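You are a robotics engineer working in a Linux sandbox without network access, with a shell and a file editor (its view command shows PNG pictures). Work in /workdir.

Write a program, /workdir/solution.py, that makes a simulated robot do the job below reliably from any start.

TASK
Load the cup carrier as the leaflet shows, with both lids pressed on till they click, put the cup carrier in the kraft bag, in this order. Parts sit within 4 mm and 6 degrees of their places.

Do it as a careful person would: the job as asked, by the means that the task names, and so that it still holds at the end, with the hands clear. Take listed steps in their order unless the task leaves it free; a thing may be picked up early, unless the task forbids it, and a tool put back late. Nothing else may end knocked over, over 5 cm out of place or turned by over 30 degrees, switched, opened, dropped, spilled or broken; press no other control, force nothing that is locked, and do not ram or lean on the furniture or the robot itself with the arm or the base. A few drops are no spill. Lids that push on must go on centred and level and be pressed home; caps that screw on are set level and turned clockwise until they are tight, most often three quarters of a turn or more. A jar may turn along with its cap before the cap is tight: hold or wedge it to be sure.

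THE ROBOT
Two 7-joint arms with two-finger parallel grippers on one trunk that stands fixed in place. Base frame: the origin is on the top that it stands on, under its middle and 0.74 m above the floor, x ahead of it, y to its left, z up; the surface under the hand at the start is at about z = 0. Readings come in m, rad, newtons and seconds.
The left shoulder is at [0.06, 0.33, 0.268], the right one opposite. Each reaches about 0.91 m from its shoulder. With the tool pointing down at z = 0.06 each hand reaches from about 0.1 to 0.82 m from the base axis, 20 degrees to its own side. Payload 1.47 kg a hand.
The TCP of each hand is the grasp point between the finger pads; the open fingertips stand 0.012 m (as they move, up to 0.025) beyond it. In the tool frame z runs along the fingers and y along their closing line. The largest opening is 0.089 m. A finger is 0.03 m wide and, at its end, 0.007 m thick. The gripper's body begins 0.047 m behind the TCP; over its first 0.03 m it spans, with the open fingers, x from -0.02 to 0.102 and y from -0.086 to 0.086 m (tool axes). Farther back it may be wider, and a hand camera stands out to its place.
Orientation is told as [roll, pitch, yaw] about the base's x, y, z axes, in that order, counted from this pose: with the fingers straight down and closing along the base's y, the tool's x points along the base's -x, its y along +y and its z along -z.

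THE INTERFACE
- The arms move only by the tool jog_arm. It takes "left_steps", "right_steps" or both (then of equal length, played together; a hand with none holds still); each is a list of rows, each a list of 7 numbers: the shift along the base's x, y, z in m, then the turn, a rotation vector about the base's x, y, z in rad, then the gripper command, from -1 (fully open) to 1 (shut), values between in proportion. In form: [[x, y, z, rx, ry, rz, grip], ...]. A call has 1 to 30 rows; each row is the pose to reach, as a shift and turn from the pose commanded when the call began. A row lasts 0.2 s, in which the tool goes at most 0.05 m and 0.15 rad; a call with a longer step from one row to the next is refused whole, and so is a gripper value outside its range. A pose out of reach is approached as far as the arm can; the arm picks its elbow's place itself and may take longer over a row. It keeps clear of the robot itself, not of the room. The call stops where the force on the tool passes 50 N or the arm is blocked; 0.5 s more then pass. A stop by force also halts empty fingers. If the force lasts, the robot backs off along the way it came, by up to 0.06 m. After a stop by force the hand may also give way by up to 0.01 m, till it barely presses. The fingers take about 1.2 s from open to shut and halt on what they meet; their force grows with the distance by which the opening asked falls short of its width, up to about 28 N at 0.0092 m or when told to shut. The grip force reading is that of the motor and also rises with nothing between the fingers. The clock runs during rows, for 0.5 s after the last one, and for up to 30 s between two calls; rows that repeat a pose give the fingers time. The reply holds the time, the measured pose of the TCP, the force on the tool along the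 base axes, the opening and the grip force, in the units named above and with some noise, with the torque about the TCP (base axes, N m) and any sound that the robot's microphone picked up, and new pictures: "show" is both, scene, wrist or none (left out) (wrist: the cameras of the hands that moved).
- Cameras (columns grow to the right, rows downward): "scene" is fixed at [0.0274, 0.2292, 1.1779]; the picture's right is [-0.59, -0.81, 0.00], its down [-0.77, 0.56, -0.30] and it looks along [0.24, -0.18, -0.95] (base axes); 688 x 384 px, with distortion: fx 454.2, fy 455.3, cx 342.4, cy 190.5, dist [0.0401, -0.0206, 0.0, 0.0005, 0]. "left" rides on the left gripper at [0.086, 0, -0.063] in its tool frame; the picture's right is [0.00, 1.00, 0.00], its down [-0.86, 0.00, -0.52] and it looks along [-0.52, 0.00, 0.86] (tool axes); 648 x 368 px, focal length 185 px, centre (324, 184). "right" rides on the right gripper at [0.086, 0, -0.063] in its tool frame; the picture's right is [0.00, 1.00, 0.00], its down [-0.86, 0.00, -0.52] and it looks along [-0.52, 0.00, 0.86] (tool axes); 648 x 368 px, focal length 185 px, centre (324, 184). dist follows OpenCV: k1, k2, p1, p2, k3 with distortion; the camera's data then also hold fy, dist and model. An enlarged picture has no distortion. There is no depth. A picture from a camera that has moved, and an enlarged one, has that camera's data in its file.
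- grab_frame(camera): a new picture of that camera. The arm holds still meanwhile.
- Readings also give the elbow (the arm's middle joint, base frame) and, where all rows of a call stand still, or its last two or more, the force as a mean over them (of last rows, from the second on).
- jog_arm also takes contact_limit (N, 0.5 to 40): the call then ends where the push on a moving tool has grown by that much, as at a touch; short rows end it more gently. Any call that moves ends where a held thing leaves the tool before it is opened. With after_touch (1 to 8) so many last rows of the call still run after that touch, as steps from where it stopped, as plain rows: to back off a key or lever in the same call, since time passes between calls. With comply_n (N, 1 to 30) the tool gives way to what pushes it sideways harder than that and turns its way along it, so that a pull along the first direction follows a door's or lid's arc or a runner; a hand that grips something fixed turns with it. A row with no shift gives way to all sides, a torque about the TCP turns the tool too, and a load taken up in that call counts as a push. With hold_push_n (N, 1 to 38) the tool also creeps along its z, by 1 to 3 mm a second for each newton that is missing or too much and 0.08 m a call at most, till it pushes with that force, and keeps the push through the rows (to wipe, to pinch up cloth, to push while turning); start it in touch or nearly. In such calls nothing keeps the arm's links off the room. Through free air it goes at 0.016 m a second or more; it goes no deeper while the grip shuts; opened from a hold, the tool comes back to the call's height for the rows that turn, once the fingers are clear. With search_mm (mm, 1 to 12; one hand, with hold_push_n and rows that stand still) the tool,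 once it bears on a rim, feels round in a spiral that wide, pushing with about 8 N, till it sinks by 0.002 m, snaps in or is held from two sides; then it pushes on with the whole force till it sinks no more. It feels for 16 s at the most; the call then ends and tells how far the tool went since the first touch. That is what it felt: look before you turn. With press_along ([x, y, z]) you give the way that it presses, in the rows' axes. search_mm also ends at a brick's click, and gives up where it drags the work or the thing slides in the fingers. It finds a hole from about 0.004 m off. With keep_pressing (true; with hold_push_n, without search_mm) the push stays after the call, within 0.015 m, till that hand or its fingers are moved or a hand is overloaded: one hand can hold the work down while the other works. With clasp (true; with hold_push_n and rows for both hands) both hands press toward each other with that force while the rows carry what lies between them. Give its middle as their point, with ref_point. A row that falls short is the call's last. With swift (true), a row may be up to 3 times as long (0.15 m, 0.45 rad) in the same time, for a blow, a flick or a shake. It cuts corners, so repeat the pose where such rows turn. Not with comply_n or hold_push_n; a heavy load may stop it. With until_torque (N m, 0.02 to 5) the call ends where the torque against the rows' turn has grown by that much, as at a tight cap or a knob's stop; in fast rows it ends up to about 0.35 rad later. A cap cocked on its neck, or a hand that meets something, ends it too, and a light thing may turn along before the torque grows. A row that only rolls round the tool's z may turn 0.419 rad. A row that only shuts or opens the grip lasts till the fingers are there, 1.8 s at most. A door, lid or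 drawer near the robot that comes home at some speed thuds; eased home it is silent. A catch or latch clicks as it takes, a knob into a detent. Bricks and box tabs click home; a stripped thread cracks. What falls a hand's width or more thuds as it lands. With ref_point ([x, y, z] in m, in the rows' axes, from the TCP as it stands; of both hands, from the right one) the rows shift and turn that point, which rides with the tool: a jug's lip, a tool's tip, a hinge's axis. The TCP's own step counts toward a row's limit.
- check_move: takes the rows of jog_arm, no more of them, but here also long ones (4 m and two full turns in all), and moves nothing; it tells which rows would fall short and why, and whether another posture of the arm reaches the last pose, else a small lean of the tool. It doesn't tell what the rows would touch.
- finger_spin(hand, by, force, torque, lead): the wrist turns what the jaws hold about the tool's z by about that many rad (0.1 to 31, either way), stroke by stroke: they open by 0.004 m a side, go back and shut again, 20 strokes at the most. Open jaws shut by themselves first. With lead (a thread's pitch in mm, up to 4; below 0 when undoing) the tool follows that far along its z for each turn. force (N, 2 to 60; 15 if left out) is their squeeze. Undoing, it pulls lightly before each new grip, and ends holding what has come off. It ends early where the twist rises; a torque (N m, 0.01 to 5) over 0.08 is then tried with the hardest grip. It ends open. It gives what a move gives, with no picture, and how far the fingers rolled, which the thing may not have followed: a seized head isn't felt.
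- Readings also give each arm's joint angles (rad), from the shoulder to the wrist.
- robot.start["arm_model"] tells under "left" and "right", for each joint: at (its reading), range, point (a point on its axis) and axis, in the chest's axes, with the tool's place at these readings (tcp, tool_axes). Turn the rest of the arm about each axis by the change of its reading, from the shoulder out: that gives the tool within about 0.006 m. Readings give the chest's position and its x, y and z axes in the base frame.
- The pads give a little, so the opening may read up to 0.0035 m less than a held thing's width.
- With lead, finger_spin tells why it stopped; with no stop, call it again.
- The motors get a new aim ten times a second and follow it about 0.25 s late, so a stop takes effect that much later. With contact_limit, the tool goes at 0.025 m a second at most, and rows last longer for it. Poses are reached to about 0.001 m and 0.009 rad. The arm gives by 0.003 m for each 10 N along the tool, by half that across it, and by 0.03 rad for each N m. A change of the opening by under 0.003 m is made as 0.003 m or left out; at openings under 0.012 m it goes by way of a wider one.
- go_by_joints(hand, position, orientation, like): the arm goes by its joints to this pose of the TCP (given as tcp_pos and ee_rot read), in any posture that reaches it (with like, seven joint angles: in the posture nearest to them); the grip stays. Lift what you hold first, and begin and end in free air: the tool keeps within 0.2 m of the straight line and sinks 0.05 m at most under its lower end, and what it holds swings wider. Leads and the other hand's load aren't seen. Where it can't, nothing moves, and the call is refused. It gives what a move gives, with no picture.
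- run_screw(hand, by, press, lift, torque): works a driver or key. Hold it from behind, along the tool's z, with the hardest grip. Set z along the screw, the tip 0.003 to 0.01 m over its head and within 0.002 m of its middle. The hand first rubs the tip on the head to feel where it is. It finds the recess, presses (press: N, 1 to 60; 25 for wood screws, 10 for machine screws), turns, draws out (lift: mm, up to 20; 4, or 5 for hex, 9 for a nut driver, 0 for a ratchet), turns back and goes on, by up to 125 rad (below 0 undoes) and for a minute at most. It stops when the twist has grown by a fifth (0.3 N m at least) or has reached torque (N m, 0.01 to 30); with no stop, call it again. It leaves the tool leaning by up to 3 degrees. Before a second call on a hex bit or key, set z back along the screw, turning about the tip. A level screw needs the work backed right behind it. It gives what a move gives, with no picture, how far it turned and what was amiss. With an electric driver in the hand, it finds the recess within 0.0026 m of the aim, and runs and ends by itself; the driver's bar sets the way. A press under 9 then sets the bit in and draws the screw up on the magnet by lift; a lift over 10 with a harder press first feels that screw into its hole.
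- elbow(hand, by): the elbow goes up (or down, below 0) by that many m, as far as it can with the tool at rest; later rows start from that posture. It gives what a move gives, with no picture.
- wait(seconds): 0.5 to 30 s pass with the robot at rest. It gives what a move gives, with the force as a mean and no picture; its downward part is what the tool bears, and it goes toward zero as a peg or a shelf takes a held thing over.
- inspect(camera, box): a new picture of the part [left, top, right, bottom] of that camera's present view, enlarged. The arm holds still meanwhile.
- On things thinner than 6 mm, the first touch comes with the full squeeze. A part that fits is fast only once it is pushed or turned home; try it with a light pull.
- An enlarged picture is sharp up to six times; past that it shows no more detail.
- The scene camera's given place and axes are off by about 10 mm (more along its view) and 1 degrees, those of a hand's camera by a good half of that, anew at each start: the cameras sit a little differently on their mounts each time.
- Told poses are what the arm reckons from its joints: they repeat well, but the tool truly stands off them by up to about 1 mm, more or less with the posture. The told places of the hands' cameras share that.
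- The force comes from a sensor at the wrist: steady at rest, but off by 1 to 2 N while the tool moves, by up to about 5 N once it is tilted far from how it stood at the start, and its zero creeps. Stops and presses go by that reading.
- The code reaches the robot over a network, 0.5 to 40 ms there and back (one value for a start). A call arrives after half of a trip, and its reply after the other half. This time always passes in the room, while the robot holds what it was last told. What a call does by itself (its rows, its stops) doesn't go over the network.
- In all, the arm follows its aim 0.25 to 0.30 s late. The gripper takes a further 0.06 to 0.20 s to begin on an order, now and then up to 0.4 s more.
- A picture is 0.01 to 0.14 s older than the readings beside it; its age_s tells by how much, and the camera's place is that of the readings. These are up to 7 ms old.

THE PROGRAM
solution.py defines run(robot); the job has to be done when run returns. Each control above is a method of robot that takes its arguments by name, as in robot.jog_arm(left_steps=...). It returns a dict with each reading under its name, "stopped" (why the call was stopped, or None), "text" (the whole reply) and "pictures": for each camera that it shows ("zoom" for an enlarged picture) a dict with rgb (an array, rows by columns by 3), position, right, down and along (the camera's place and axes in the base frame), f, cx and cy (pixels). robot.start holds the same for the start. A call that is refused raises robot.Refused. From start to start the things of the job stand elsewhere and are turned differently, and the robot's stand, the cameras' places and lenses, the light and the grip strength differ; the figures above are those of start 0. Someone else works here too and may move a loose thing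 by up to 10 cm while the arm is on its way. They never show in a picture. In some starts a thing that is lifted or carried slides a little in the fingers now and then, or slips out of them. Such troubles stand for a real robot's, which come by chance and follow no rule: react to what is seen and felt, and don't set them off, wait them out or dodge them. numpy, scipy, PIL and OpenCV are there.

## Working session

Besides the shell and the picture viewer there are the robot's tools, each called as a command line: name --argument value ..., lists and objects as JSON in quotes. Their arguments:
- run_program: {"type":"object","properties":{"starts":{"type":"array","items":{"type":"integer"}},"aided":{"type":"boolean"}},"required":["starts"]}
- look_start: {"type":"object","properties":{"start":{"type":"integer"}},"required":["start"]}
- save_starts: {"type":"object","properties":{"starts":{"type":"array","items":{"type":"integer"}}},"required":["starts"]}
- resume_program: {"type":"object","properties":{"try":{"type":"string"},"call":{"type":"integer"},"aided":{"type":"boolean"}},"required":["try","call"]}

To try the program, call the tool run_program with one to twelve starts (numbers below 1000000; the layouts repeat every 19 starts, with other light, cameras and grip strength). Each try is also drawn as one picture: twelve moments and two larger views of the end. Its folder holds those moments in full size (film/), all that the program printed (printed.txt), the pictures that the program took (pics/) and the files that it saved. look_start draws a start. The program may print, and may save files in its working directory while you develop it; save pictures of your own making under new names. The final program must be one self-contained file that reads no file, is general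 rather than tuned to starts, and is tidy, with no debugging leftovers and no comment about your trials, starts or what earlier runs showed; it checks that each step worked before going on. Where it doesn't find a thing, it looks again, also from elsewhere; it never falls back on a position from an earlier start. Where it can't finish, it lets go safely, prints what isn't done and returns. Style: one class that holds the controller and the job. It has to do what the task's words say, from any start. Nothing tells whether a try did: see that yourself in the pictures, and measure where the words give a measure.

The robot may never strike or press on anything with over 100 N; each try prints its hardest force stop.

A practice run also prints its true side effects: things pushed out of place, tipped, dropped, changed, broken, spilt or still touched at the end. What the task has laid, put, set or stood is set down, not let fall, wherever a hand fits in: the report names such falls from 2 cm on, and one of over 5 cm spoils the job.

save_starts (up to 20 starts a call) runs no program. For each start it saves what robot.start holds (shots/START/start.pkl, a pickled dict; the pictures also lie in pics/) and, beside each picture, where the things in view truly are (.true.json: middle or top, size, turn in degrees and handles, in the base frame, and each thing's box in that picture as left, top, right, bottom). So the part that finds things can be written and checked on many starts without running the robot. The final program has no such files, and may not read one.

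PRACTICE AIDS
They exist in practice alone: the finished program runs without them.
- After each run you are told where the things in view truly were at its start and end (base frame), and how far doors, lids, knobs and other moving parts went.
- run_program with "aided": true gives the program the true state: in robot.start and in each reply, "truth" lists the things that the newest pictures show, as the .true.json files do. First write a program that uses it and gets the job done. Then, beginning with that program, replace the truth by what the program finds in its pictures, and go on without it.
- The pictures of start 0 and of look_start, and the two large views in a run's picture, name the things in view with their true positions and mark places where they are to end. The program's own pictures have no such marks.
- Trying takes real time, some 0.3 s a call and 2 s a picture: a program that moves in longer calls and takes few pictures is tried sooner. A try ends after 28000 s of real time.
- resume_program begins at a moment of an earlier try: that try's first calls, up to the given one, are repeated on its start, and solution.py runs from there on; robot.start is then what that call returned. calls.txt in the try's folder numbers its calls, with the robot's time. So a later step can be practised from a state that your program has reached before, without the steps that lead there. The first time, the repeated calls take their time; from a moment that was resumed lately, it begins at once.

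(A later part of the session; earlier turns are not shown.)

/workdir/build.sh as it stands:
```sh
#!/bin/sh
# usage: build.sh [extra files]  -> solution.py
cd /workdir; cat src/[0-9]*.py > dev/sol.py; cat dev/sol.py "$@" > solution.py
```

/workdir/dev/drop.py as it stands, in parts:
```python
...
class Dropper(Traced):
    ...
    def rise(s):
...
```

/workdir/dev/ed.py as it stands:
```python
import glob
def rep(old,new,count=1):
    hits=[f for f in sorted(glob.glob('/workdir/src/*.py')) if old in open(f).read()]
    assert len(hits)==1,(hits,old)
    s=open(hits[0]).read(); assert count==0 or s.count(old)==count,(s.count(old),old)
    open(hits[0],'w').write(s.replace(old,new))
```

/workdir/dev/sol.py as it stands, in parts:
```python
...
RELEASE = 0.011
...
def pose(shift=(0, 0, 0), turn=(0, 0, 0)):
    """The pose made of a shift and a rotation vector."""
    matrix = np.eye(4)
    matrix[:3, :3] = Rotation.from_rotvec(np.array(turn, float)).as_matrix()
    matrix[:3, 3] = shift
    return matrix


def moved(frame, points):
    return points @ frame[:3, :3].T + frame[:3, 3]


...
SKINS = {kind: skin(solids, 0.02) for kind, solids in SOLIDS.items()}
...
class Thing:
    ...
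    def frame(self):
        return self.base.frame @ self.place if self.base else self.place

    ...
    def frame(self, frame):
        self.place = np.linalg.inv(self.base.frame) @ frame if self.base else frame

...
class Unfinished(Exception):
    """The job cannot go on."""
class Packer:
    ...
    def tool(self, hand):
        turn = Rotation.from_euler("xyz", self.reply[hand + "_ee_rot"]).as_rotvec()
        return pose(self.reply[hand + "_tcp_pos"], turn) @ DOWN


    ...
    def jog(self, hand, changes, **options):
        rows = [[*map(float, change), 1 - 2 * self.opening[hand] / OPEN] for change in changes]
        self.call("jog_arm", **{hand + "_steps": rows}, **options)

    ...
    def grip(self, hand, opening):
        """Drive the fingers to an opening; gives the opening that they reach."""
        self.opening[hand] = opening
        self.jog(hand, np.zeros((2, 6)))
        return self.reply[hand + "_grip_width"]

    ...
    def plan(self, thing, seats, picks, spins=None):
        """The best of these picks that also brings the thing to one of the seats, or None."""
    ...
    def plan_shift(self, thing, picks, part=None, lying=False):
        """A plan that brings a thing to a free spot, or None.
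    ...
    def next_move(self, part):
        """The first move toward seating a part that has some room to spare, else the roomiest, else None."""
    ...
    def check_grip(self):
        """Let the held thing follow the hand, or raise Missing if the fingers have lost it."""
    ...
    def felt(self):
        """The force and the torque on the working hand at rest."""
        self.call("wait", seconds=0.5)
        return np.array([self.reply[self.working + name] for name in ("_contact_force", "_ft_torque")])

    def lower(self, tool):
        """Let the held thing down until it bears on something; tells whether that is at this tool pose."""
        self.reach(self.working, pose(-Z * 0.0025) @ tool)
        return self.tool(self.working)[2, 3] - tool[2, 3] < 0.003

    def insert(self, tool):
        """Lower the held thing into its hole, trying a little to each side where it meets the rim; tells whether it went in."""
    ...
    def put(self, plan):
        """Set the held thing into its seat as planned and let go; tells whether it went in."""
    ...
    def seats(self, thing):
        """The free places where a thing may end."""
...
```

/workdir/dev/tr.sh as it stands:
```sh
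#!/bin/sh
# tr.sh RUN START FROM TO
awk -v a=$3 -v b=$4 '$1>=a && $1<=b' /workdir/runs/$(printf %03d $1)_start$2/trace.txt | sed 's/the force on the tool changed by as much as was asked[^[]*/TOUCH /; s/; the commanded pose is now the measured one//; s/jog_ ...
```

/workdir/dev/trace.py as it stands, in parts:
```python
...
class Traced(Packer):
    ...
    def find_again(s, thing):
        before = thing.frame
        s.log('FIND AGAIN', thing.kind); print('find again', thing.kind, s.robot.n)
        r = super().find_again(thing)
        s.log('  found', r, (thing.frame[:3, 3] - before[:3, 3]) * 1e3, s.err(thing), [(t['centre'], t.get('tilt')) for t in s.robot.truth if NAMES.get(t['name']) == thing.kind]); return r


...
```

run_program --starts '[91,92,93,94,95,96,97,98,99,100,101,102]' --aided true

```text
start 91: the program ran to its end; ended at 609 s after 469 calls; force stops 0; side effects: none; picture: runs/049_start91/film.png
truly, at the start (base frame, m): cup carrier middle [0.263, 0.04, 0.089], turned 14.0 degrees; black tea cup middle [0.247, 0.243, 0.058], turned -111.0 degrees; syrup vial middle [0.198, 0.162, 0.035], turned -136.0 degrees; green tea cup middle [0.21, 0.573, 0.058], turned -101.0 degrees; syrup vial middle [0.283, 0.525, 0.035], turned 47.0 degrees; paper-wrapped straw middle [0.423, 0.398, 0.08], turned -84.0 degrees; paper-wrapped straw middle [0.373, 0.393, 0.08], turned -84.0 degrees; napkin bundle middle [0.299, 0.384, 0.05], turned -174.0 degrees; sip lid middle [0.409, 0.18, 0.01], turned -40.0 degrees; sip lid middle [0.131, 0.434, 0.01], turned 46.0 degrees; kraft bag middle [0.259, -0.21, 0.075]
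truly, at the end (base frame, m): cup carrier middle [0.256, -0.21, 0.089], turned -91.0 degrees; black tea cup middle [0.24, -0.157, 0.07], turned 99.0 degrees; syrup vial middle [0.293, -0.161, 0.047], turned 13.0 degrees; green tea cup middle [0.239, -0.261, 0.07], turned 43.0 degrees; syrup vial middle [0.293, -0.26, 0.047], turned -88.0 degrees; paper-wrapped straw middle [0.294, -0.13, 0.087], turned 29.0 degrees; napkin bundle middle [0.292, -0.21, 0.057], turned 89.0 degrees; sip lid middle [0.24, -0.157, 0.132], turned -175.0 degrees; sip lid middle [0.239, -0.261, 0.132], turned -105.0 degrees; kraft bag middle [0.258, -0.21, 0.07]
truly, parts that move: light switch rocker turns from -7 (shut) to 7 (open) degrees: 7 at the start, 7 to 7 on the way, 7 at the end
find again cup 106

start 92: the program ran to its end; ended at 546 s after 434 calls; force stops 0; side effects: none; picture: runs/049_start92/film.png
truly, at the start (base frame, m): cup carrier middle [0.228, 0.124, 0.089], turned -20.0 degrees; black tea cup middle [0.317, 0.302, 0.058], turned -23.0 degrees; syrup vial middle [0.169, 0.686, 0.035], turned 77.0 degrees; green tea cup middle [0.346, 0.522, 0.058], turned 14.0 degrees; syrup vial middle [0.338, 0.388, 0.035], turned -17.0 degrees; paper-wrapped straw middle [0.269, 0.51, 0.08], turned -89.0 degrees; paper-wrapped straw middle [0.219, 0.509, 0.08], turned -89.0 degrees; napkin bundle middle [0.144, 0.508, 0.05], turned -179.0 degrees; sip lid middle [0.213, 0.359, 0.01], turned -163.0 degrees; sip lid middle [-0.008, 0.576, 0.01], turned -157.0 degrees; kraft bag middle [0.259, -0.11, 0.075]
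truly, at the end (base frame, m): cup carrier middle [0.256, -0.111, 0.089], turned 90.0 degrees; black tea cup middle [0.272, -0.164, 0.07], turned -67.0 degrees; syrup vial middle [0.218, -0.061, 0.047], turned 79.0 degrees; green tea cup middle [0.272, -0.06, 0.07], turned 59.0 degrees; syrup vial middle [0.219, -0.159, 0.047], turned 13.0 degrees; paper-wrapped straw middle [0.218, -0.191, 0.087], turned -150.0 degrees; paper-wrapped straw middle [0.219, -0.03, 0.087], turned 46.0 degrees; napkin bundle middle [0.219, -0.109, 0.057], turned -90.0 degrees; sip lid middle [0.272, -0.06, 0.132], turned -102.0 degrees; sip lid middle [0.272, -0.164, 0.132], turned 173.0 degrees; kraft bag middle [0.257, -0.109, 0.075]

start 93: the program ran to its end; ended at 660 s after 493 calls; force stops 0; side effects: none; picture: runs/049_start93/film.png
truly, at the start (base frame, m): cup carrier middle [0.094, -0.202, 0.089], turned 3.0 degrees; black tea cup middle [0.269, -0.034, 0.058], turned -148.0 degrees; syrup vial middle [0.402, 0.242, 0.035], turned 128.0 degrees; green tea cup middle [0.203, 0.234, 0.058], turned 52.0 degrees; syrup vial middle [0.057, 0.137, 0.035], turned 116.0 degrees; paper-wrapped straw middle [0.375, 0.077, 0.08], turned -111.0 degrees; paper-wrapped straw middle [0.328, 0.094, 0.08], turned -111.0 degrees; napkin bundle middle [0.258, 0.121, 0.05], turned 159.0 degrees; sip lid middle [0.115, -0.001, 0.01], turned 41.0 degrees; sip lid middle [0.321, -0.267, 0.01], turned 32.0 degrees; kraft bag middle [0.259, -0.51, 0.075]
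truly, at the end (base frame, m): cup carrier middle [0.27, -0.509, 0.089], turned 89.0 degrees; black tea cup middle [0.286, -0.561, 0.07], turned -15.0 degrees; syrup vial middle [0.235, -0.46, 0.047], turned -174.0 degrees; green tea cup middle [0.287, -0.459, 0.07], turned -144.0 degrees; syrup vial middle [0.233, -0.558, 0.047], turned 79.0 degrees; paper-wrapped straw middle [0.233, -0.59, 0.087], turned -136.0 degrees; paper-wrapped straw middle [0.236, -0.429, 0.087], turned -151.0 degrees; napkin bundle middle [0.231, -0.51, 0.057], turned -91.0 degrees; sip lid middle [0.286, -0.561, 0.132], turned -51.0 degrees; kraft bag middle [0.257, -0.512, 0.075]
find again lid 165
shifted carrier 248

start 94: the program ran to its end; ended at 585 s after 440 calls; force stops 0; side effects: none; picture: runs/049_start94/film.png
truly, at the start (base frame, m): cup carrier middle [0.247, -0.188, 0.089], turned -77.0 degrees; black tea cup middle [0.333, 0.263, 0.058], turned -107.0 degrees; syrup vial middle [0.211, 0.322, 0.035], turned 61.0 degrees; green tea cup middle [0.406, -0.103, 0.058], turned -57.0 degrees; syrup vial middle [0.169, 0.045, 0.035], turned 152.0 degrees; paper-wrapped straw middle [0.345, 0.132, 0.08], turned -90.0 degrees; paper-wrapped straw middle [0.295, 0.132, 0.08], turned -90.0 degrees; napkin bundle middle [0.22, 0.131, 0.05], turned -180.0 degrees; sip lid middle [0.351, 0.022, 0.01], turned 127.0 degrees; sip lid middle [0.071, 0.156, 0.01], turned -178.0 degrees; kraft bag middle [0.259, -0.51, 0.075]; leaflet middle [0.577, 0.027, 0.133], turned -94.0 degrees
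truly, at the end (base frame, m): cup carrier middle [0.257, -0.51, 0.089], turned 90.0 degrees; black tea cup middle [0.275, -0.562, 0.07], turned 43.0 degrees; syrup vial middle [0.22, -0.559, 0.047], turned -45.0 degrees; green tea cup middle [0.274, -0.458, 0.07], turned 78.0 degrees; syrup vial middle [0.221, -0.461, 0.047], turned 2.0 degrees; paper-wrapped straw middle [0.22, -0.589, 0.087], turned 44.0 degrees; paper-wrapped straw middle [0.222, -0.43, 0.087], turned 31.0 degrees; napkin bundle middle [0.22, -0.509, 0.057], turned 89.0 degrees; sip lid middle [0.275, -0.458, 0.132], turned 171.0 degrees; sip lid middle [0.275, -0.562, 0.132], turned -59.0 degrees; kraft bag middle [0.256, -0.508, 0.075]

start 95: the program ran to its end; ended at 639 s after 487 calls; force stops 0; side effects: none; picture: runs/049_start95/film.png
truly, at the start (base frame, m): cup carrier middle [0.266, -0.155, 0.089], turned -19.0 degrees; black tea cup middle [0.265, 0.016, 0.058], turned -67.0 degrees; syrup vial middle [0.437, 0.349, 0.035], turned 159.0 degrees; green tea cup middle [0.176, 0.116, 0.058], turned 2.0 degrees; syrup vial middle [0.171, 0.26, 0.035], turned -115.0 degrees; paper-wrapped straw middle [0.409, 0.272, 0.08], turned -74.0 degrees; paper-wrapped straw middle [0.361, 0.258, 0.08], turned -74.0 degrees; napkin bundle middle [0.289, 0.238, 0.05], turned -164.0 degrees; sip lid middle [0.406, 0.027, 0.01], turned -129.0 degrees; sip lid middle [0.007, 0.131, 0.01], turned -161.0 degrees; kraft bag middle [0.259, -0.41, 0.075]
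truly, at the end (base frame, m): cup carrier middle [0.256, -0.41, 0.089], turned -90.0 degrees; black tea cup middle [0.238, -0.358, 0.07], turned -7.0 degrees; syrup vial middle [0.293, -0.361, 0.047], turned -126.0 degrees; green tea cup middle [0.239, -0.461, 0.07], turned 2.0 degrees; syrup vial middle [0.293, -0.459, 0.047], turned 177.0 degrees; paper-wrapped straw middle [0.293, -0.33, 0.087], turned 75.0 degrees; paper-wrapped straw middle [0.292, -0.49, 0.087], turned 60.0 degrees; napkin bundle middle [0.294, -0.41, 0.057], turned -90.0 degrees; sip lid middle [0.239, -0.461, 0.132], turned 171.0 degrees; sip lid middle [0.238, -0.358, 0.132], turned 78.0 degrees; kraft bag middle [0.256, -0.407, 0.075]
find again stand 256

start 96: the program ran to its end; ended at 629 s after 466 calls; force stops 0; side effects: none; picture: runs/049_start96/film.png
truly, at the start (base frame, m): cup carrier middle [0.315, -0.249, 0.089], turned -103.0 degrees; black tea cup middle [0.352, -0.047, 0.058], turned 69.0 degrees; syrup vial middle [0.094, 0.166, 0.035], turned -49.0 degrees; green tea cup middle [0.244, 0.286, 0.058], turned -59.0 degrees; syrup vial middle [0.365, 0.191, 0.035], turned -105.0 degrees; paper-wrapped straw middle [0.423, 0.115, 0.08], turned -84.0 degrees; paper-wrapped straw middle [0.373, 0.109, 0.08], turned -84.0 degrees; napkin bundle middle [0.298, 0.101, 0.05], turned -174.0 degrees; sip lid middle [0.075, -0.171, 0.01], turned 110.0 degrees; sip lid middle [0.24, -0.079, 0.01], turned 123.0 degrees; kraft bag middle [0.259, -0.51, 0.075]; straw stand middle [0.348, 0.107, 0.02], turned -174.0 degrees
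truly, at the end (base frame, m): cup carrier middle [0.258, -0.511, 0.089], turned 91.0 degrees; black tea cup middle [0.276, -0.564, 0.07], turned -159.0 degrees; syrup vial middle [0.22, -0.462, 0.047], turned 162.0 degrees; green tea cup middle [0.274, -0.458, 0.07], turned -179.0 degrees; syrup vial middle [0.221, -0.56, 0.047], turned 74.0 degrees; paper-wrapped straw middle [0.219, -0.43, 0.087], turned 180.0 degrees; paper-wrapped straw middle [0.221, -0.59, 0.087], turned 91.0 degrees; napkin bundle middle [0.22, -0.512, 0.057], turned -90.0 degrees; sip lid middle [0.276, -0.564, 0.132], turned 167.0 degrees; sip lid middle [0.274, -0.458, 0.132], turned -116.0 degrees; kraft bag middle [0.256, -0.507, 0.074]

start 97: the program ran to its end; ended at 670 s after 495 calls; force stops 0; side effects: none; picture: runs/049_start97/film.png
truly, at the start (base frame, m): cup carrier middle [0.355, 0.156, 0.089], turned 92.0 degrees; black tea cup middle [0.358, 0.468, 0.058], turned -86.0 degrees; syrup vial middle [0.148, 0.658, 0.035], turned 158.0 degrees; green tea cup middle [0.271, 0.47, 0.058], turned -2.0 degrees; syrup vial middle [0.083, 0.692, 0.035], turned 158.0 degrees; paper-wrapped straw middle [0.19, 0.447, 0.08], turned -117.0 degrees; paper-wrapped straw middle [0.145, 0.47, 0.08], turned -117.0 degrees; napkin bundle middle [0.078, 0.503, 0.05], turned 153.0 degrees; sip lid middle [0.236, 0.059, 0.01], turned -90.0 degrees; sip lid middle [0.146, 0.244, 0.01], turned 157.0 degrees; kraft bag middle [0.259, -0.11, 0.075]
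truly, at the end (base frame, m): cup carrier middle [0.253, -0.111, 0.089], turned 90.0 degrees; black tea cup middle [0.271, -0.163, 0.07], turned -132.0 degrees; syrup vial middle [0.216, -0.16, 0.047], turned 97.0 degrees; green tea cup middle [0.27, -0.059, 0.07], turned 14.0 degrees; syrup vial middle [0.217, -0.062, 0.047], turned 159.0 degrees; paper-wrapped straw middle [0.217, -0.19, 0.087], turned -60.0 degrees; paper-wrapped straw middle [0.216, -0.031, 0.087], turned -134.0 degrees; napkin bundle middle [0.215, -0.111, 0.057], turned -90.0 degrees; sip lid middle [0.271, -0.163, 0.132], turned 100.0 degrees; sip lid middle [0.27, -0.059, 0.132], turned 114.0 degrees; kraft bag middle [0.256, -0.112, 0.074]
shifted carrier 277

start 98: the program ran to its end; ended at 626 s after 462 calls; force stops 0; side effects: none; picture: runs/049_start98/film.png
truly, at the start (base frame, m): cup carrier middle [0.237, 0.211, 0.089], turned 16.0 degrees; black tea cup middle [0.408, 0.359, 0.058], turned -55.0 degrees; syrup vial middle [0.078, 0.554, 0.035], turned 159.0 degrees; green tea cup middle [0.302, 0.668, 0.058], turned -52.0 degrees; syrup vial middle [0.129, 0.588, 0.035], turned 80.0 degrees; paper-wrapped straw middle [0.356, 0.529, 0.08], turned -59.0 degrees; paper-wrapped straw middle [0.314, 0.503, 0.08], turned -59.0 degrees; napkin bundle middle [0.249, 0.464, 0.05], turned -149.0 degrees; sip lid middle [0.177, 0.356, 0.01], turned -164.0 degrees; sip lid middle [0.077, 0.682, 0.01], turned 15.0 degrees; kraft bag middle [0.259, -0.11, 0.075]
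truly, at the end (base frame, m): cup carrier middle [0.256, -0.11, 0.089], turned 90.0 degrees; black tea cup middle [0.274, -0.163, 0.07], turned 124.0 degrees; syrup vial middle [0.219, -0.061, 0.047], turned 174.0 degrees; green tea cup middle [0.273, -0.059, 0.07], turned 64.0 degrees; syrup vial middle [0.218, -0.16, 0.047], turned -42.0 degrees; paper-wrapped straw middle [0.219, -0.191, 0.087], turned 15.0 degrees; paper-wrapped straw middle [0.219, -0.031, 0.087], turned 90.0 degrees; napkin bundle middle [0.22, -0.11, 0.057], turned -90.0 degrees; sip lid middle [0.274, -0.163, 0.132], turned -74.0 degrees; sip lid middle [0.273, -0.059, 0.132], turned 87.0 degrees; kraft bag middle [0.256, -0.108, 0.075]
shifted carrier 182

start 99: the program ran to its end; ended at 604 s after 439 calls; force stops 0; side effects: none; picture: runs/049_start99/film.png
truly, at the start (base frame, m): cup carrier middle [0.37, -0.136, 0.089], turned 51.0 degrees; black tea cup middle [0.064, -0.073, 0.058], turned -42.0 degrees; syrup vial middle [0.12, 0.086, 0.035], turned 19.0 degrees; green tea cup middle [0.211, -0.102, 0.058], turned -24.0 degrees; syrup vial middle [0.24, 0.066, 0.035], turned -78.0 degrees; paper-wrapped straw middle [0.043, 0.172, 0.08], turned -60.0 degrees; paper-wrapped straw middle [0.0, 0.147, 0.08], turned -60.0 degrees; napkin bundle middle [-0.064, 0.109, 0.05], turned -150.0 degrees; sip lid middle [0.292, -0.006, 0.01], turned -129.0 degrees; sip lid middle [0.158, 0.19, 0.01], turned -42.0 degrees; kraft bag middle [0.473, -0.319, 0.075]
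truly, at the end (base frame, m): cup carrier middle [0.472, -0.32, 0.089], turned 135.0 degrees; black tea cup middle [0.52, -0.345, 0.07], turned -12.0 degrees; syrup vial middle [0.48, -0.381, 0.047], turned 48.0 degrees; green tea cup middle [0.446, -0.271, 0.07], turned 7.0 degrees; syrup vial middle [0.411, -0.311, 0.047], turned 147.0 degrees; paper-wrapped straw middle [0.502, -0.403, 0.087], turned 44.0 degrees; paper-wrapped straw middle [0.389, -0.289, 0.087], turned 149.0 degrees; napkin bundle middle [0.445, -0.347, 0.057], turned -45.0 degrees; sip lid middle [0.52, -0.345, 0.132], turned -115.0 degrees; sip lid middle [0.446, -0.271, 0.132], turned -117.0 degrees; kraft bag middle [0.474, -0.323, 0.075]
shifted carrier 192

start 100: the program ran to its end; ended at 280 s after 181 calls; force stops 0; side effects: none; picture: runs/049_start100/film.png
truly, at the start (base frame, m): cup carrier middle [0.347, -0.094, 0.089], turned -12.0 degrees; black tea cup middle [0.41, 0.303, 0.058], turned -78.0 degrees; syrup vial middle [0.353, 0.425, 0.035], turned 5.0 degrees; green tea cup middle [0.205, 0.323, 0.058], turned -161.0 degrees; paper-wrapped straw middle [0.315, 0.193, 0.08], turned -94.0 degrees; paper-wrapped straw middle [0.265, 0.196, 0.08], turned -94.0 degrees; napkin bundle middle [0.19, 0.202, 0.05], turned 176.0 degrees; sip lid middle [0.2, 0.068, 0.01], turned 85.0 degrees; sip lid middle [0.335, 0.081, 0.01], turned -120.0 degrees; kraft bag middle [0.259, -0.41, 0.075]; leaflet middle [0.603, -0.057, 0.133], turned -93.0 degrees; straw stand middle [0.24, 0.198, 0.02], turned 176.0 degrees
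truly, at the end (base frame, m): cup carrier middle [0.347, -0.094, 0.089], turned -12.0 degrees; black tea cup middle [0.41, 0.303, 0.058], turned -78.0 degrees; syrup vial middle [0.403, -0.067, 0.047], turned -52.0 degrees; green tea cup middle [0.205, 0.323, 0.058], turned -161.0 degrees; syrup vial middle [0.419, 0.178, 0.011], turned -7.0 degrees; paper-wrapped straw middle [0.315, 0.193, 0.08], turned -94.0 degrees; paper-wrapped straw middle [0.265, 0.196, 0.08], turned -94.0 degrees; napkin bundle middle [0.19, 0.202, 0.05], turned 176.0 degrees; sip lid middle [0.2, 0.068, 0.01], turned 85.0 degrees; sip lid middle [0.335, 0.081, 0.01], turned -120.0 degrees; kraft bag middle [0.259, -0.41, 0.075]
find again vial 138
not in vial 175
Stopped, since no hand can bring a vial to its place. Not in place: vial, napkin, cup, cup, lid, lid, straw, straw, carrier.

start 101: the program ran to its end; ended at 753 s after 520 calls; force stops 0; side effects: none; picture: runs/049_start101/film.png
truly, at the start (base frame, m): cup carrier middle [0.322, -0.068, 0.089], turned 141.0 degrees; black tea cup middle [0.285, 0.234, 0.058], turned -123.0 degrees; syrup vial middle [0.179, 0.235, 0.035], turned 143.0 degrees; green tea cup middle [0.388, 0.15, 0.058], turned -106.0 degrees; syrup vial middle [0.328, 0.444, 0.035], turned -121.0 degrees; paper-wrapped straw middle [0.33, 0.335, 0.08], turned -90.0 degrees; paper-wrapped straw middle [0.28, 0.335, 0.08], turned -90.0 degrees; napkin bundle middle [0.205, 0.335, 0.05], turned -180.0 degrees; sip lid middle [0.032, 0.184, 0.01], turned -131.0 degrees; sip lid middle [0.401, 0.264, 0.01], turned -3.0 degrees; kraft bag middle [0.259, -0.31, 0.075]
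truly, at the end (base frame, m): cup carrier middle [0.268, -0.313, 0.089], turned -90.0 degrees; black tea cup middle [0.251, -0.261, 0.07], turned 27.0 degrees; syrup vial middle [0.305, -0.263, 0.047], turned 11.0 degrees; green tea cup middle [0.251, -0.364, 0.07], turned -75.0 degrees; syrup vial middle [0.305, -0.361, 0.047], turned 144.0 degrees; paper-wrapped straw middle [0.304, -0.393, 0.087], turned 105.0 degrees; paper-wrapped straw middle [0.304, -0.233, 0.087], turned 151.0 degrees; napkin bundle middle [0.305, -0.311, 0.057], turned 90.0 degrees; sip lid middle [0.25, -0.364, 0.132], turned -71.0 degrees; sip lid middle [0.251, -0.261, 0.132], turned 177.0 degrees; kraft bag middle [0.255, -0.308, 0.07]
shifted carrier 154
find again carrier 445

start 102: the program ran to its end; ended at 635 s after 478 calls; force stops 0; side effects: none; picture: runs/049_start102/film.png
truly, at the start (base frame, m): cup carrier middle [0.211, 0.048, 0.089], turned -129.0 degrees; black tea cup middle [0.367, 0.243, 0.058], turned 180.0 degrees; syrup vial middle [0.172, 0.553, 0.035], turned 86.0 degrees; green tea cup middle [0.335, 0.329, 0.058], turned 35.0 degrees; syrup vial middle [0.181, 0.488, 0.035], turned -119.0 degrees; paper-wrapped straw middle [0.384, 0.45, 0.08], turned -84.0 degrees; paper-wrapped straw middle [0.334, 0.445, 0.08], turned -84.0 degrees; napkin bundle middle [0.26, 0.437, 0.05], turned -174.0 degrees; sip lid middle [0.196, 0.258, 0.01], turned 57.0 degrees; sip lid middle [0.071, 0.512, 0.01], turned -144.0 degrees; kraft bag middle [0.259, -0.21, 0.075]; leaflet middle [0.565, 0.135, 0.133], turned -82.0 degrees
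truly, at the end (base frame, m): cup carrier middle [0.268, -0.211, 0.089], turned 90.0 degrees; black tea cup middle [0.284, -0.264, 0.07], turned 58.0 degrees; syrup vial middle [0.23, -0.261, 0.047], turned -100.0 degrees; green tea cup middle [0.285, -0.161, 0.07], turned 81.0 degrees; syrup vial middle [0.232, -0.162, 0.047], turned -180.0 degrees; paper-wrapped straw middle [0.232, -0.131, 0.087], turned 120.0 degrees; paper-wrapped straw middle [0.23, -0.291, 0.087], turned 150.0 degrees; napkin bundle middle [0.231, -0.211, 0.057], turned -89.0 degrees; sip lid middle [0.284, -0.264, 0.132], turned -17.0 degrees; sip lid middle [0.285, -0.161, 0.132], turned -130.0 degrees; kraft bag middle [0.256, -0.21, 0.075]
find again cup 195
```

```bash
cd /workdir; dev/tr.sh 49 100 125 200; echo; dev/tr.sh 49 91 100 132 | cut -c1-230; echo; dev/tr.sh 49 93 160 190; echo;  dev/tr.sh 49 95 250 290
```

```text
 126   176    fit#21 zoom vial q 0.76 n 45 d [0.1 0.7 0.2] [ 0.1  0.  -0. ] err [ 0.1 -0.9  0.2] tilt 0.1/0
 126   176   done [48.9 36.7 12.2] lean 0.1
 126   176   snap#1 advance vial
 126   176 TAKE vial left lean 17 margins 1.00 0.96 [110.6 109.1  -0. ] -> carrier
 131   185    fit#26 zoom vial q 0.87 n 71 d [ 0.4 -0.7  1.8] [-0.  0. -0.] err [ 0.2 -1.8  1.8] tilt 0.0/0
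 135   188    fit#31 zoom vial q 0.88 n 73 d [ 0.  -0.   0.1] [ 0.  0. -0.] err [ 0.5 -1.2  0.1] tilt 0.0/0
 138   194    stop row 10 (left hand): the held thing left the tool ['heard: thud'] [110.7 109.  271.2] [0.1, 0.0, -0.2] 0.0104
 138   194   MISSING ['vial']
 138   194 FIND AGAIN vial
 158   211   snap#2 search vial
 158   211   search 0.76 (array([104.9, 117.9,  11.3]), '90') 9s
 158   211   found True [-6.6  9.1 11.3] err [-0.6  0.3  0.3] tilt 90.0/90 [([0.403, -0.067, 0.047], 0), ([0.095, 0.151, 0.011], 90)]
 158   211   snap#3 advance vial
 158   211 TAKE vial left lean 32 margins 0.87 0.90 [104.9 117.9  11.3] -> None
 163   244    fit#36 zoom vial q 0.77 n 60 d [ 0.7 -0.1  1.4] [0.  0.  0.2] err [-1.6  0.9  1.7] tilt 90.0/90
 167   248    fit#40 zoom vial q 0.83 n 68 d [-0.6  0.4  1.7] [0.  0.  0.2] err [-1.5  0.9  2. ] tilt 90.0/90
 170   254 PUT vial None width 0.0221
 174   258    fit#41 HELD vial q 0.54 d [ 0.8  0.  -0.2] [ 0.   1.7 -0. ] err [ 1.  -1.3  0.6] tilt 88.4/90
 175   259    stop row 6 (left hand): the held thing left the tool ['heard: thud'] [426.  157.5 111.1] [0.5, 0.0, 0.3] 0.0104
 175   259   NOT IN [419.8 213.7 199.6] lean 88.4
 175   259   MISSING []
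 176   261   snap#4 advance vial
 177   271    stop row 28 (left hand): TOUCH [] [426.3 157.   46.8] [0.6, 0.1, 0.8] 0.0109

 102   150    fit#5 zoom vial q 0.79 n 71 d [0.8 0.5 1.9] [-0.  0. -0.] err [ 0.9 -0.   1.9] tilt 0.0/0
 105   153    fit#7 wide cup q 0.17 n 114 d [-7.   4.7  0. ] [-0.  -0.  -0.7] err [ 47.6 -35.1  -0.5] tilt 0.0/0
 105   153   MISSING ['cup']
 106   155 FIND AGAIN cup
 126   172   snap#1 search cup
 126   172   search 0.78 (array([155.7, 612.6,  -0. ]), '0') 8s
 126   172   found True [-55.   39.4   0. ] err [-0.3 -0.4 -0.5] tilt 0.0/0 [([0.247, 0.243, 0.058], 0), ([0.156, 0.613, 0.058], 0)]
 126   172   snap#2 advance vial
 126   172 TAKE vial left lean 17 margins 1.00 0.96 [283.2 524.8  -0. ] -> carrier
 131   189    fit#16 zoom vial q 0.78 n 71 d [0.7 0.7 1.8] [-0.  0. -0.] err [ 0.7 -0.   1.8] tilt 0.0/0

 161   220    fit#47 zoom napkin q 0.76 n 22 d [ 0.8  0.  -0.2] [ 0.2 -0.   0. ] err [-0.3  0.6 -0.4] tilt 0.7/0
 164   224   MISSING ['lid']
 165   225 FIND AGAIN lid
 189   253   found True [-0.4  0.4 -0. ] err [-0.6  0.5  0. ] tilt 0.0/0 [([0.115, -0.001, 0.01], 0), ([0.321, -0.267, 0.01], 0)]
 189   253   snap#3 advance napkin
 189   253 TAKE napkin right lean 34 margins 0.63 0.41 [257.6 121.7   4.6] -> carrier

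 252   320    fit#105 zoom lid q 0.68 n 121 d [ 0.8 -0.4  0.5] [ 0. -0. -0.] err [-0.  -1.   0.5] tilt 0.0/0
 255   324    fit#106 wide stand q 0.30 n 32 d [-0.3  1.   0. ] [-0. -0.  0.] err [-0.4 -0.3  0. ] tilt 0.0/0
 255   324   MISSING ['stand']
 256   326 FIND AGAIN stand
 276   343   found True [-0.3  0.9 -0. ] err [-0.4 -0.3  0. ] tilt 0.0/0 [([0.337, 0.251, 0.02], 0)]
 276   343   snap#6 advance lid
 276   343 TAKE lid left lean 0 margins 1.00 0.78 [406.   26.3   0. ] -> cup
 281   354    fit#111 zoom lid q 0.68 n 121 d [ 0.6 -0.3  0.3] [ 0. -0. -0.] err [ 0.1 -0.3  0.3] tilt 0.0/0
 284   357    fit#112 wide stand q 0.32 n 32 d [-0.5  1.6  0. ] [-0.  -0.   0.2] err [-0.8  1.3  0. ] tilt 0.0/0
 285   357    fit#114 zoom lid q 0.67 n 125 d [ 0.8 -0.6  1.3] [-0. -0. -0.] err [ 1.  -0.5  1.3] tilt 0.0/0
 288   364 PUT lid cup width 0.0527
```

```bash
grep -c . /tmp/hard2.txt; grep -E "NONE|LOOP|Error" /tmp/hard2.txt | cut -c1-200; ps aux | grep mc.py | head -3
```

```text
10
2:napkin:3 NONE (0.14 0.39 up1) LEFT:1 stand:19 straw:42 77s
agent    11090  0.0  0.1   5260  4164 ?        SN   02:42   0:00 /bin/sh dev/par2.sh dev/mc.py 0:vial:1 0:lid:5 1:vial:3 1:napkin:0 2:napkin:0 2:napkin:1 2:napkin:3 2:straw:0 3:napkin:2 3:lid:2 3:straw:3 4:napkin:2 4:napkin:4 4:cup:2 4:cup:4 4:straw:1 4:straw:2 5:napkin:4 5:napkin:5 5:cup:3 6:vial:2 6:vial:4 6:napkin:0 6:napkin:3 6:lid:2 7:vial:0 7:vial:3 8:napkin:1 9:napkin:4 9:straw:5 10:vial:4 10:vial:5 12:lid:3 12:straw:5 13:straw:1 14:napkin:5 15:napkin:5 15:cup:2 15:straw:5 16:napkin:1 16:napkin:2 17:lid:2 18:vial:5 18:napkin:1 18:napkin:3 18:napkin:5
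agent    11098  0.0  0.0   3528  2360 ?        SN   02:42   0:00 xargs -P2 -n1 python3 dev/mc.py
```

```bash
cd /workdir; python3 - <<'EOF'
import sys; sys.path.insert(0,'dev')
from ed import rep
rep('''        self.jog(hand, np.outer(shares[1:], change), **options)
''','''        self.jog(hand, np.outer(shares[1:], change), **options)
        self.check_grip()
''')
rep('''            if self.held:
                self.check_grip()
            if share == 1 and len(way) == 1:''','''            self.check_grip()
            if share == 1 and len(way) == 1:''')
rep('''        """Let the held thing follow the hand, or raise Missing if the fingers have lost it."""
        thing = self.held
''','''        """Let the held thing, if any, follow the hand, or raise Missing if the fingers have lost it."""
        thing = self.held
        if not thing:
            return
''')
rep('''        self.rise()
        self.check_grip()
        return True

    def hand_over''','''        self.rise()
        return True

    def hand_over''')
rep('''                return True
            self.check_grip()
            if abs(self.held''','''                return True
            if abs(self.held''')
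rep('''            force, torque = self.felt() - free
            self.check_grip()
''','''            force, torque = self.felt() - free
''')
rep('''        for _ in range(4):
            self.check_grip()
            self.measure_grasp''','''        for _ in range(4):
            self.measure_grasp''')
rep('''        if thing is self.held:
            yield self.working, self.way, SimpleNamespace(merit=1, margin=1)
            return
''','')
rep('''    def best_pick(self, thing, spins=None):''','''    def grips(self, thing):
        """The hand and hold that have a thing now, or else its picks."""
        return [(self.working, self.way, SimpleNamespace(merit=1, margin=1))] if thing is self.held else self.picks(thing)

    def best_pick(self, thing, spins=None):''')
rep('''            yield self.plan(part, self.seats(part), self.picks(part))
        picks, fallen = list(self.picks(thing)),''','''            yield self.plan(part, self.seats(part), self.grips(part))
        picks, fallen = list(self.grips(thing)),''')
rep('''        plan = self.best_pick(thing) if overturned else self.next_move(part)''','''        plan = (self.held or self.best_pick(thing)) if overturned else self.next_move(part)''')
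rep('''            plan = self.held and self.plan_shift(self.held, list(self.picks(self.held)))
            if plan:
                self.put(plan)
        if self.held:
            self.lower(pose(-Z * self.held.frame[2, 3]) @ self.tool(self.working))
            self.grip(self.working, self.way.width + RELEASE)
            self.held = None
        self.rise()
''','''            plan = self.held and self.plan_shift(self.held, self.grips(self.held))
            if plan:
                self.put(plan)
        with suppress(Missing):
            if self.held:
                self.lower(pose(-Z * moved(self.held.frame, SKINS[self.held.kind])[:, 2].min()) @ self.tool(self.working))
                self.grip(self.working, self.way.width + RELEASE)
                self.held = None
        self.rise()
''')
rep('''        while missing:
            try:
                self.rise()
                thing = missing.pop(0)
''','''        while True:
            try:
                self.rise()
                if not missing:
                    return
                thing = missing.pop(0)
''')
rep('''                missing += more.args
        self.rise()
''','''                missing += more.args
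''')
EOF
grep -n "check_grip\|self.glide\|self.reach\|self.travel" src/*.py | cut -c1-170; cat dev/drop.py
```

```text
src/30_motion.py:40:        self.check_grip()
src/30_motion.py:45:        self.glide(hand, target, 0.005, contact_limit=4)
src/30_motion.py:143:            self.check_grip()
src/30_motion.py:154:        return np.abs(posture - self.joints(hand)).max() < 0.3 or self.travel(hand, posture)
src/60_find.py:61:            if self.travel(hand, posture):
src/70_job.py:9:            self.glide(self.working, pose(Z * up) @ tool, 0.02 if self.held else 0.03)
src/70_job.py:11:    def check_grip(self):
src/70_job.py:25:        self.check_grip()
src/70_job.py:32:        self.check_grip()
src/70_job.py:39:        return self.travel(hand, station.above)
src/70_job.py:44:        if not self.reach(hand, steadied(thing.frame, way.point) @ way.tool):
src/70_job.py:66:        if not self.glide(hand, pose(Z * 0.04) @ steadied(thing.frame, way.point) @ way.tool, 0.02):
src/70_job.py:73:            self.glide(hand, pose(Z * 0.006) @ self.tool(hand), 0.001)
src/70_job.py:84:            return good[0] and self.travel(hand, postures[0])
src/70_job.py:91:        near = level_with(taker, lid.frame @ pose(Z * 0.12) @ way.tool) and self.glide(taker, lid.frame @ pose(Z * 0.04) @ way.tool, 0.02)
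src/70_job.py:96:        self.glide(empty, self.tool(empty) @ pose(-Z * 0.1), 0.02)
src/70_job.py:99:        self.check_grip()
src/70_job.py:108:        self.reach(self.working, pose(-Z * 0.0025) @ tool)
src/70_job.py:114:            self.glide(self.working, pose(aside + Z * APPROACH[self.held.kind]) @ tool, 0.01)
src/70_job.py:128:            self.reach(hand, pose(Z * 0.003) @ tool)
src/70_job.py:131:            self.glide(hand, pose(Z * 0.003) @ tool, 0.01)
src/70_job.py:133:            self.glide(hand, pose(-Z * 0.0045) @ tool, 0.0015)
src/70_job.py:154:        if not self.travel(hand, plan.place.above):
src/70_job.py:158:            if not self.glide(hand, pose(shift) @ plan.place.tool, 0.01):
src/70_job.py:164:            if np.linalg.norm(turn_between(plan.place.tool, tool)) > 0.1 or not self.glide(hand, over @ tool, 0.02):
src/70_job.py:171:        self.check_grip()
src/70_job.py:189:            if aligned and self.glide(hand, pose(Z * 0.04) @ tool, 0.02) and self.reach(hand, tool):
src/70_job.py:205:            if self.approach(hand, plan.way, plan.station) and self.glide(hand, pose(Z * 0.08) @ tool, 0.02):
src/70_job.py:207:                if self.reach(hand, tool):
src/70_job.py:208:                    self.glide(hand, pose(plan.stroke) @ tool, 0.005, contact_limit=12)
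src/70_job.py:209:                    self.glide(hand, pose(-0.01 * unit(plan.stroke)) @ self.tool(hand), 0.005)


KINDS = ('vial', 'napkin', 'cup', 'lid', 'straw')


class Dropper(Traced):
    def __init__(s, robot):
        super().__init__(robot)
        s.dropped, s.plan_now = set(), None
        s.rng = np.random.default_rng(int(robot.start['pictures']['left']['rgb'].sum()) + SEED if 'pictures' in robot.start else SEED)

    def take(s, plan):
        s.plan_now = plan
        try: return super().take(plan)
        finally: s.plan_now = None

    def rise(s):
        t, hand, rng = s.held, s.working, s.rng
        if not (t and s.plan_now and t.kind in KINDS and t not in s.dropped): return super().rise()
        s.dropped.add(t)
        h = rng.uniform(0.06, 0.26); a = rng.uniform(0, 2 * np.pi); v = np.array([np.cos(a), np.sin(a), 0])
        if h > 0.19:
            super().rise()
            s.carry(hand, s.joints(hand) + rng.uniform(0.1, 0.5) * (s.plan_now.place.above - s.joints(hand)) * np.array([1, 1, 1, 1, 0.3, 0.3, 0.1]))
        else: s.glide(hand, pose(Z * h) @ s.tool(hand), 0.02)
        s.check_grip()
        s.log('FORCED DROP', t.kind, t.frame[:3, 3] * 1e3); print('drop', t.kind, round(t.frame[2, 3], 2), s.robot.n)
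        s.opening[hand] = min(s.way.width + 0.015, OPEN)
        s.jog(hand, [np.r_[k * 0.008 * v, k * 0.04 * np.cross(v, Z)] for k in (1, 2, 3, 4)])
        s.grip(hand, min(s.way.width + 0.015, OPEN)); s.grip(hand, max(s.way.width - 0.011, 0))


SEED = 0


def run(robot):
    c = Dropper(robot); finish(c, c.work)
```

```bash
cd /workdir; python3 - <<'EOF'
import sys; sys.path.insert(0,'dev')
from ed import rep
rep('''        self.vouched.append(thing)
        for number''','''        for number''')
rep('''                thing = missing.pop(0)
                if not self.find_again(thing) and not thing.base and (thing is part or thing.kind in ("carrier", "bag")):
                    raise Unfinished(f"a {thing.kind} is nowhere to be seen")
''','''                thing = missing.pop(0)
                before = thing.frame
                if not self.find_again(thing) and not thing.base and (thing is part or thing.kind in ("carrier", "bag")):
                    raise Unfinished(f"a {thing.kind} is nowhere to be seen")
                if np.linalg.norm(thing.frame[:3, 3] - before[:3, 3]) < 0.01:
                    self.vouched.append(thing)
''')
EOF
./build.sh dev/trace.py; for f in runs/0[2-4]*_start*/trace.txt; do grep -q "FORCED" $f && continue; awk -v f=${f#runs/} '/TAKE/{k=$4; z=$0} /zoom/&&!p{t=$2} /PUT/{p=1} /TAKE/{p=0} /held thing left/{print substr(f,1,14), k, (p?"put":"take"), "dt", $2-t, substr($0,index($0,"stopped in"),18), substr($0,index($0,"]")+1,24)}' $f; done | sort -u -k2,2 -k1,1| awk '!s[substr($1,5) $2 $3]++' | cut -c1-120
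```

```text
020_start6/tra carrier take dt 7 stopped in row 10   [330.2 -57.7 366.9] [0.
034_start34/tr carrier take dt 7 stopped in row 5 (  [266.5  25.  265.1] [0.
044_start70/tr carrier take dt 5 stopped in row 5 (  [240.3  45.8 266.1] [0.
049_start101/t carrier take dt 11 stopped in row 9 (  [290.9  10.3 221.8] [-0
020_start7/tra cup take dt 6 stopped in row 5 (  [303.3 235.2 194.2] [-0
023_start2/tra cup put dt 9  235   283    go_b  [361.8 414.1 317.6] [-0
033_start6/tra cup take dt 8 stopped in row 10   [285.  232.9 287.3] [0.
034_start34/tr cup take dt 8 stopped in row 10   [210.8 574.1 306.4] [-0
045_start67/tr cup take dt 5 stopped in row 5 (  [343.6  -1.  206.5] [0.
036_start24/tr lid put dt 10  307   358    go_b  [329.1  11.6 257.2] [-1
044_start63/tr lid put dt 10  382   512    go_b  [389.3 167.7 253.2] [-0
045_start75/tr lid take dt 6 stopped in row 5 (  [267.5  -6.1 114. ] [-0
041_start49/tr napkin take dt 12 stopped in row 23   [270.2 386.1 288.3] [0.
036_start24/tr straw put dt 46  381   428    go_b  [350.7  88.7 382.8] [-0
045_start68/tr straw put dt 47  339   420    go_b  [356.  133.  347.3] [-2
048_start80/tr straw take dt 41 stopped in row 4 (  [  0.8 145.4 228.3] [0.
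020_start9/tra vial take dt 6 stopped in row 5 (  [484.4 232.4 169.7] [0.
034_start24/tr vial take dt 7 stopped in row 7 (  [353.2 425.1 203.7] [0.
045_start65/tr vial take dt 6 stopped in row 10   [415.6 216.5 270.8] [0.
049_start100/t vial take dt 6 stopped in row 10   [110.7 109.  271.2] [0.
```

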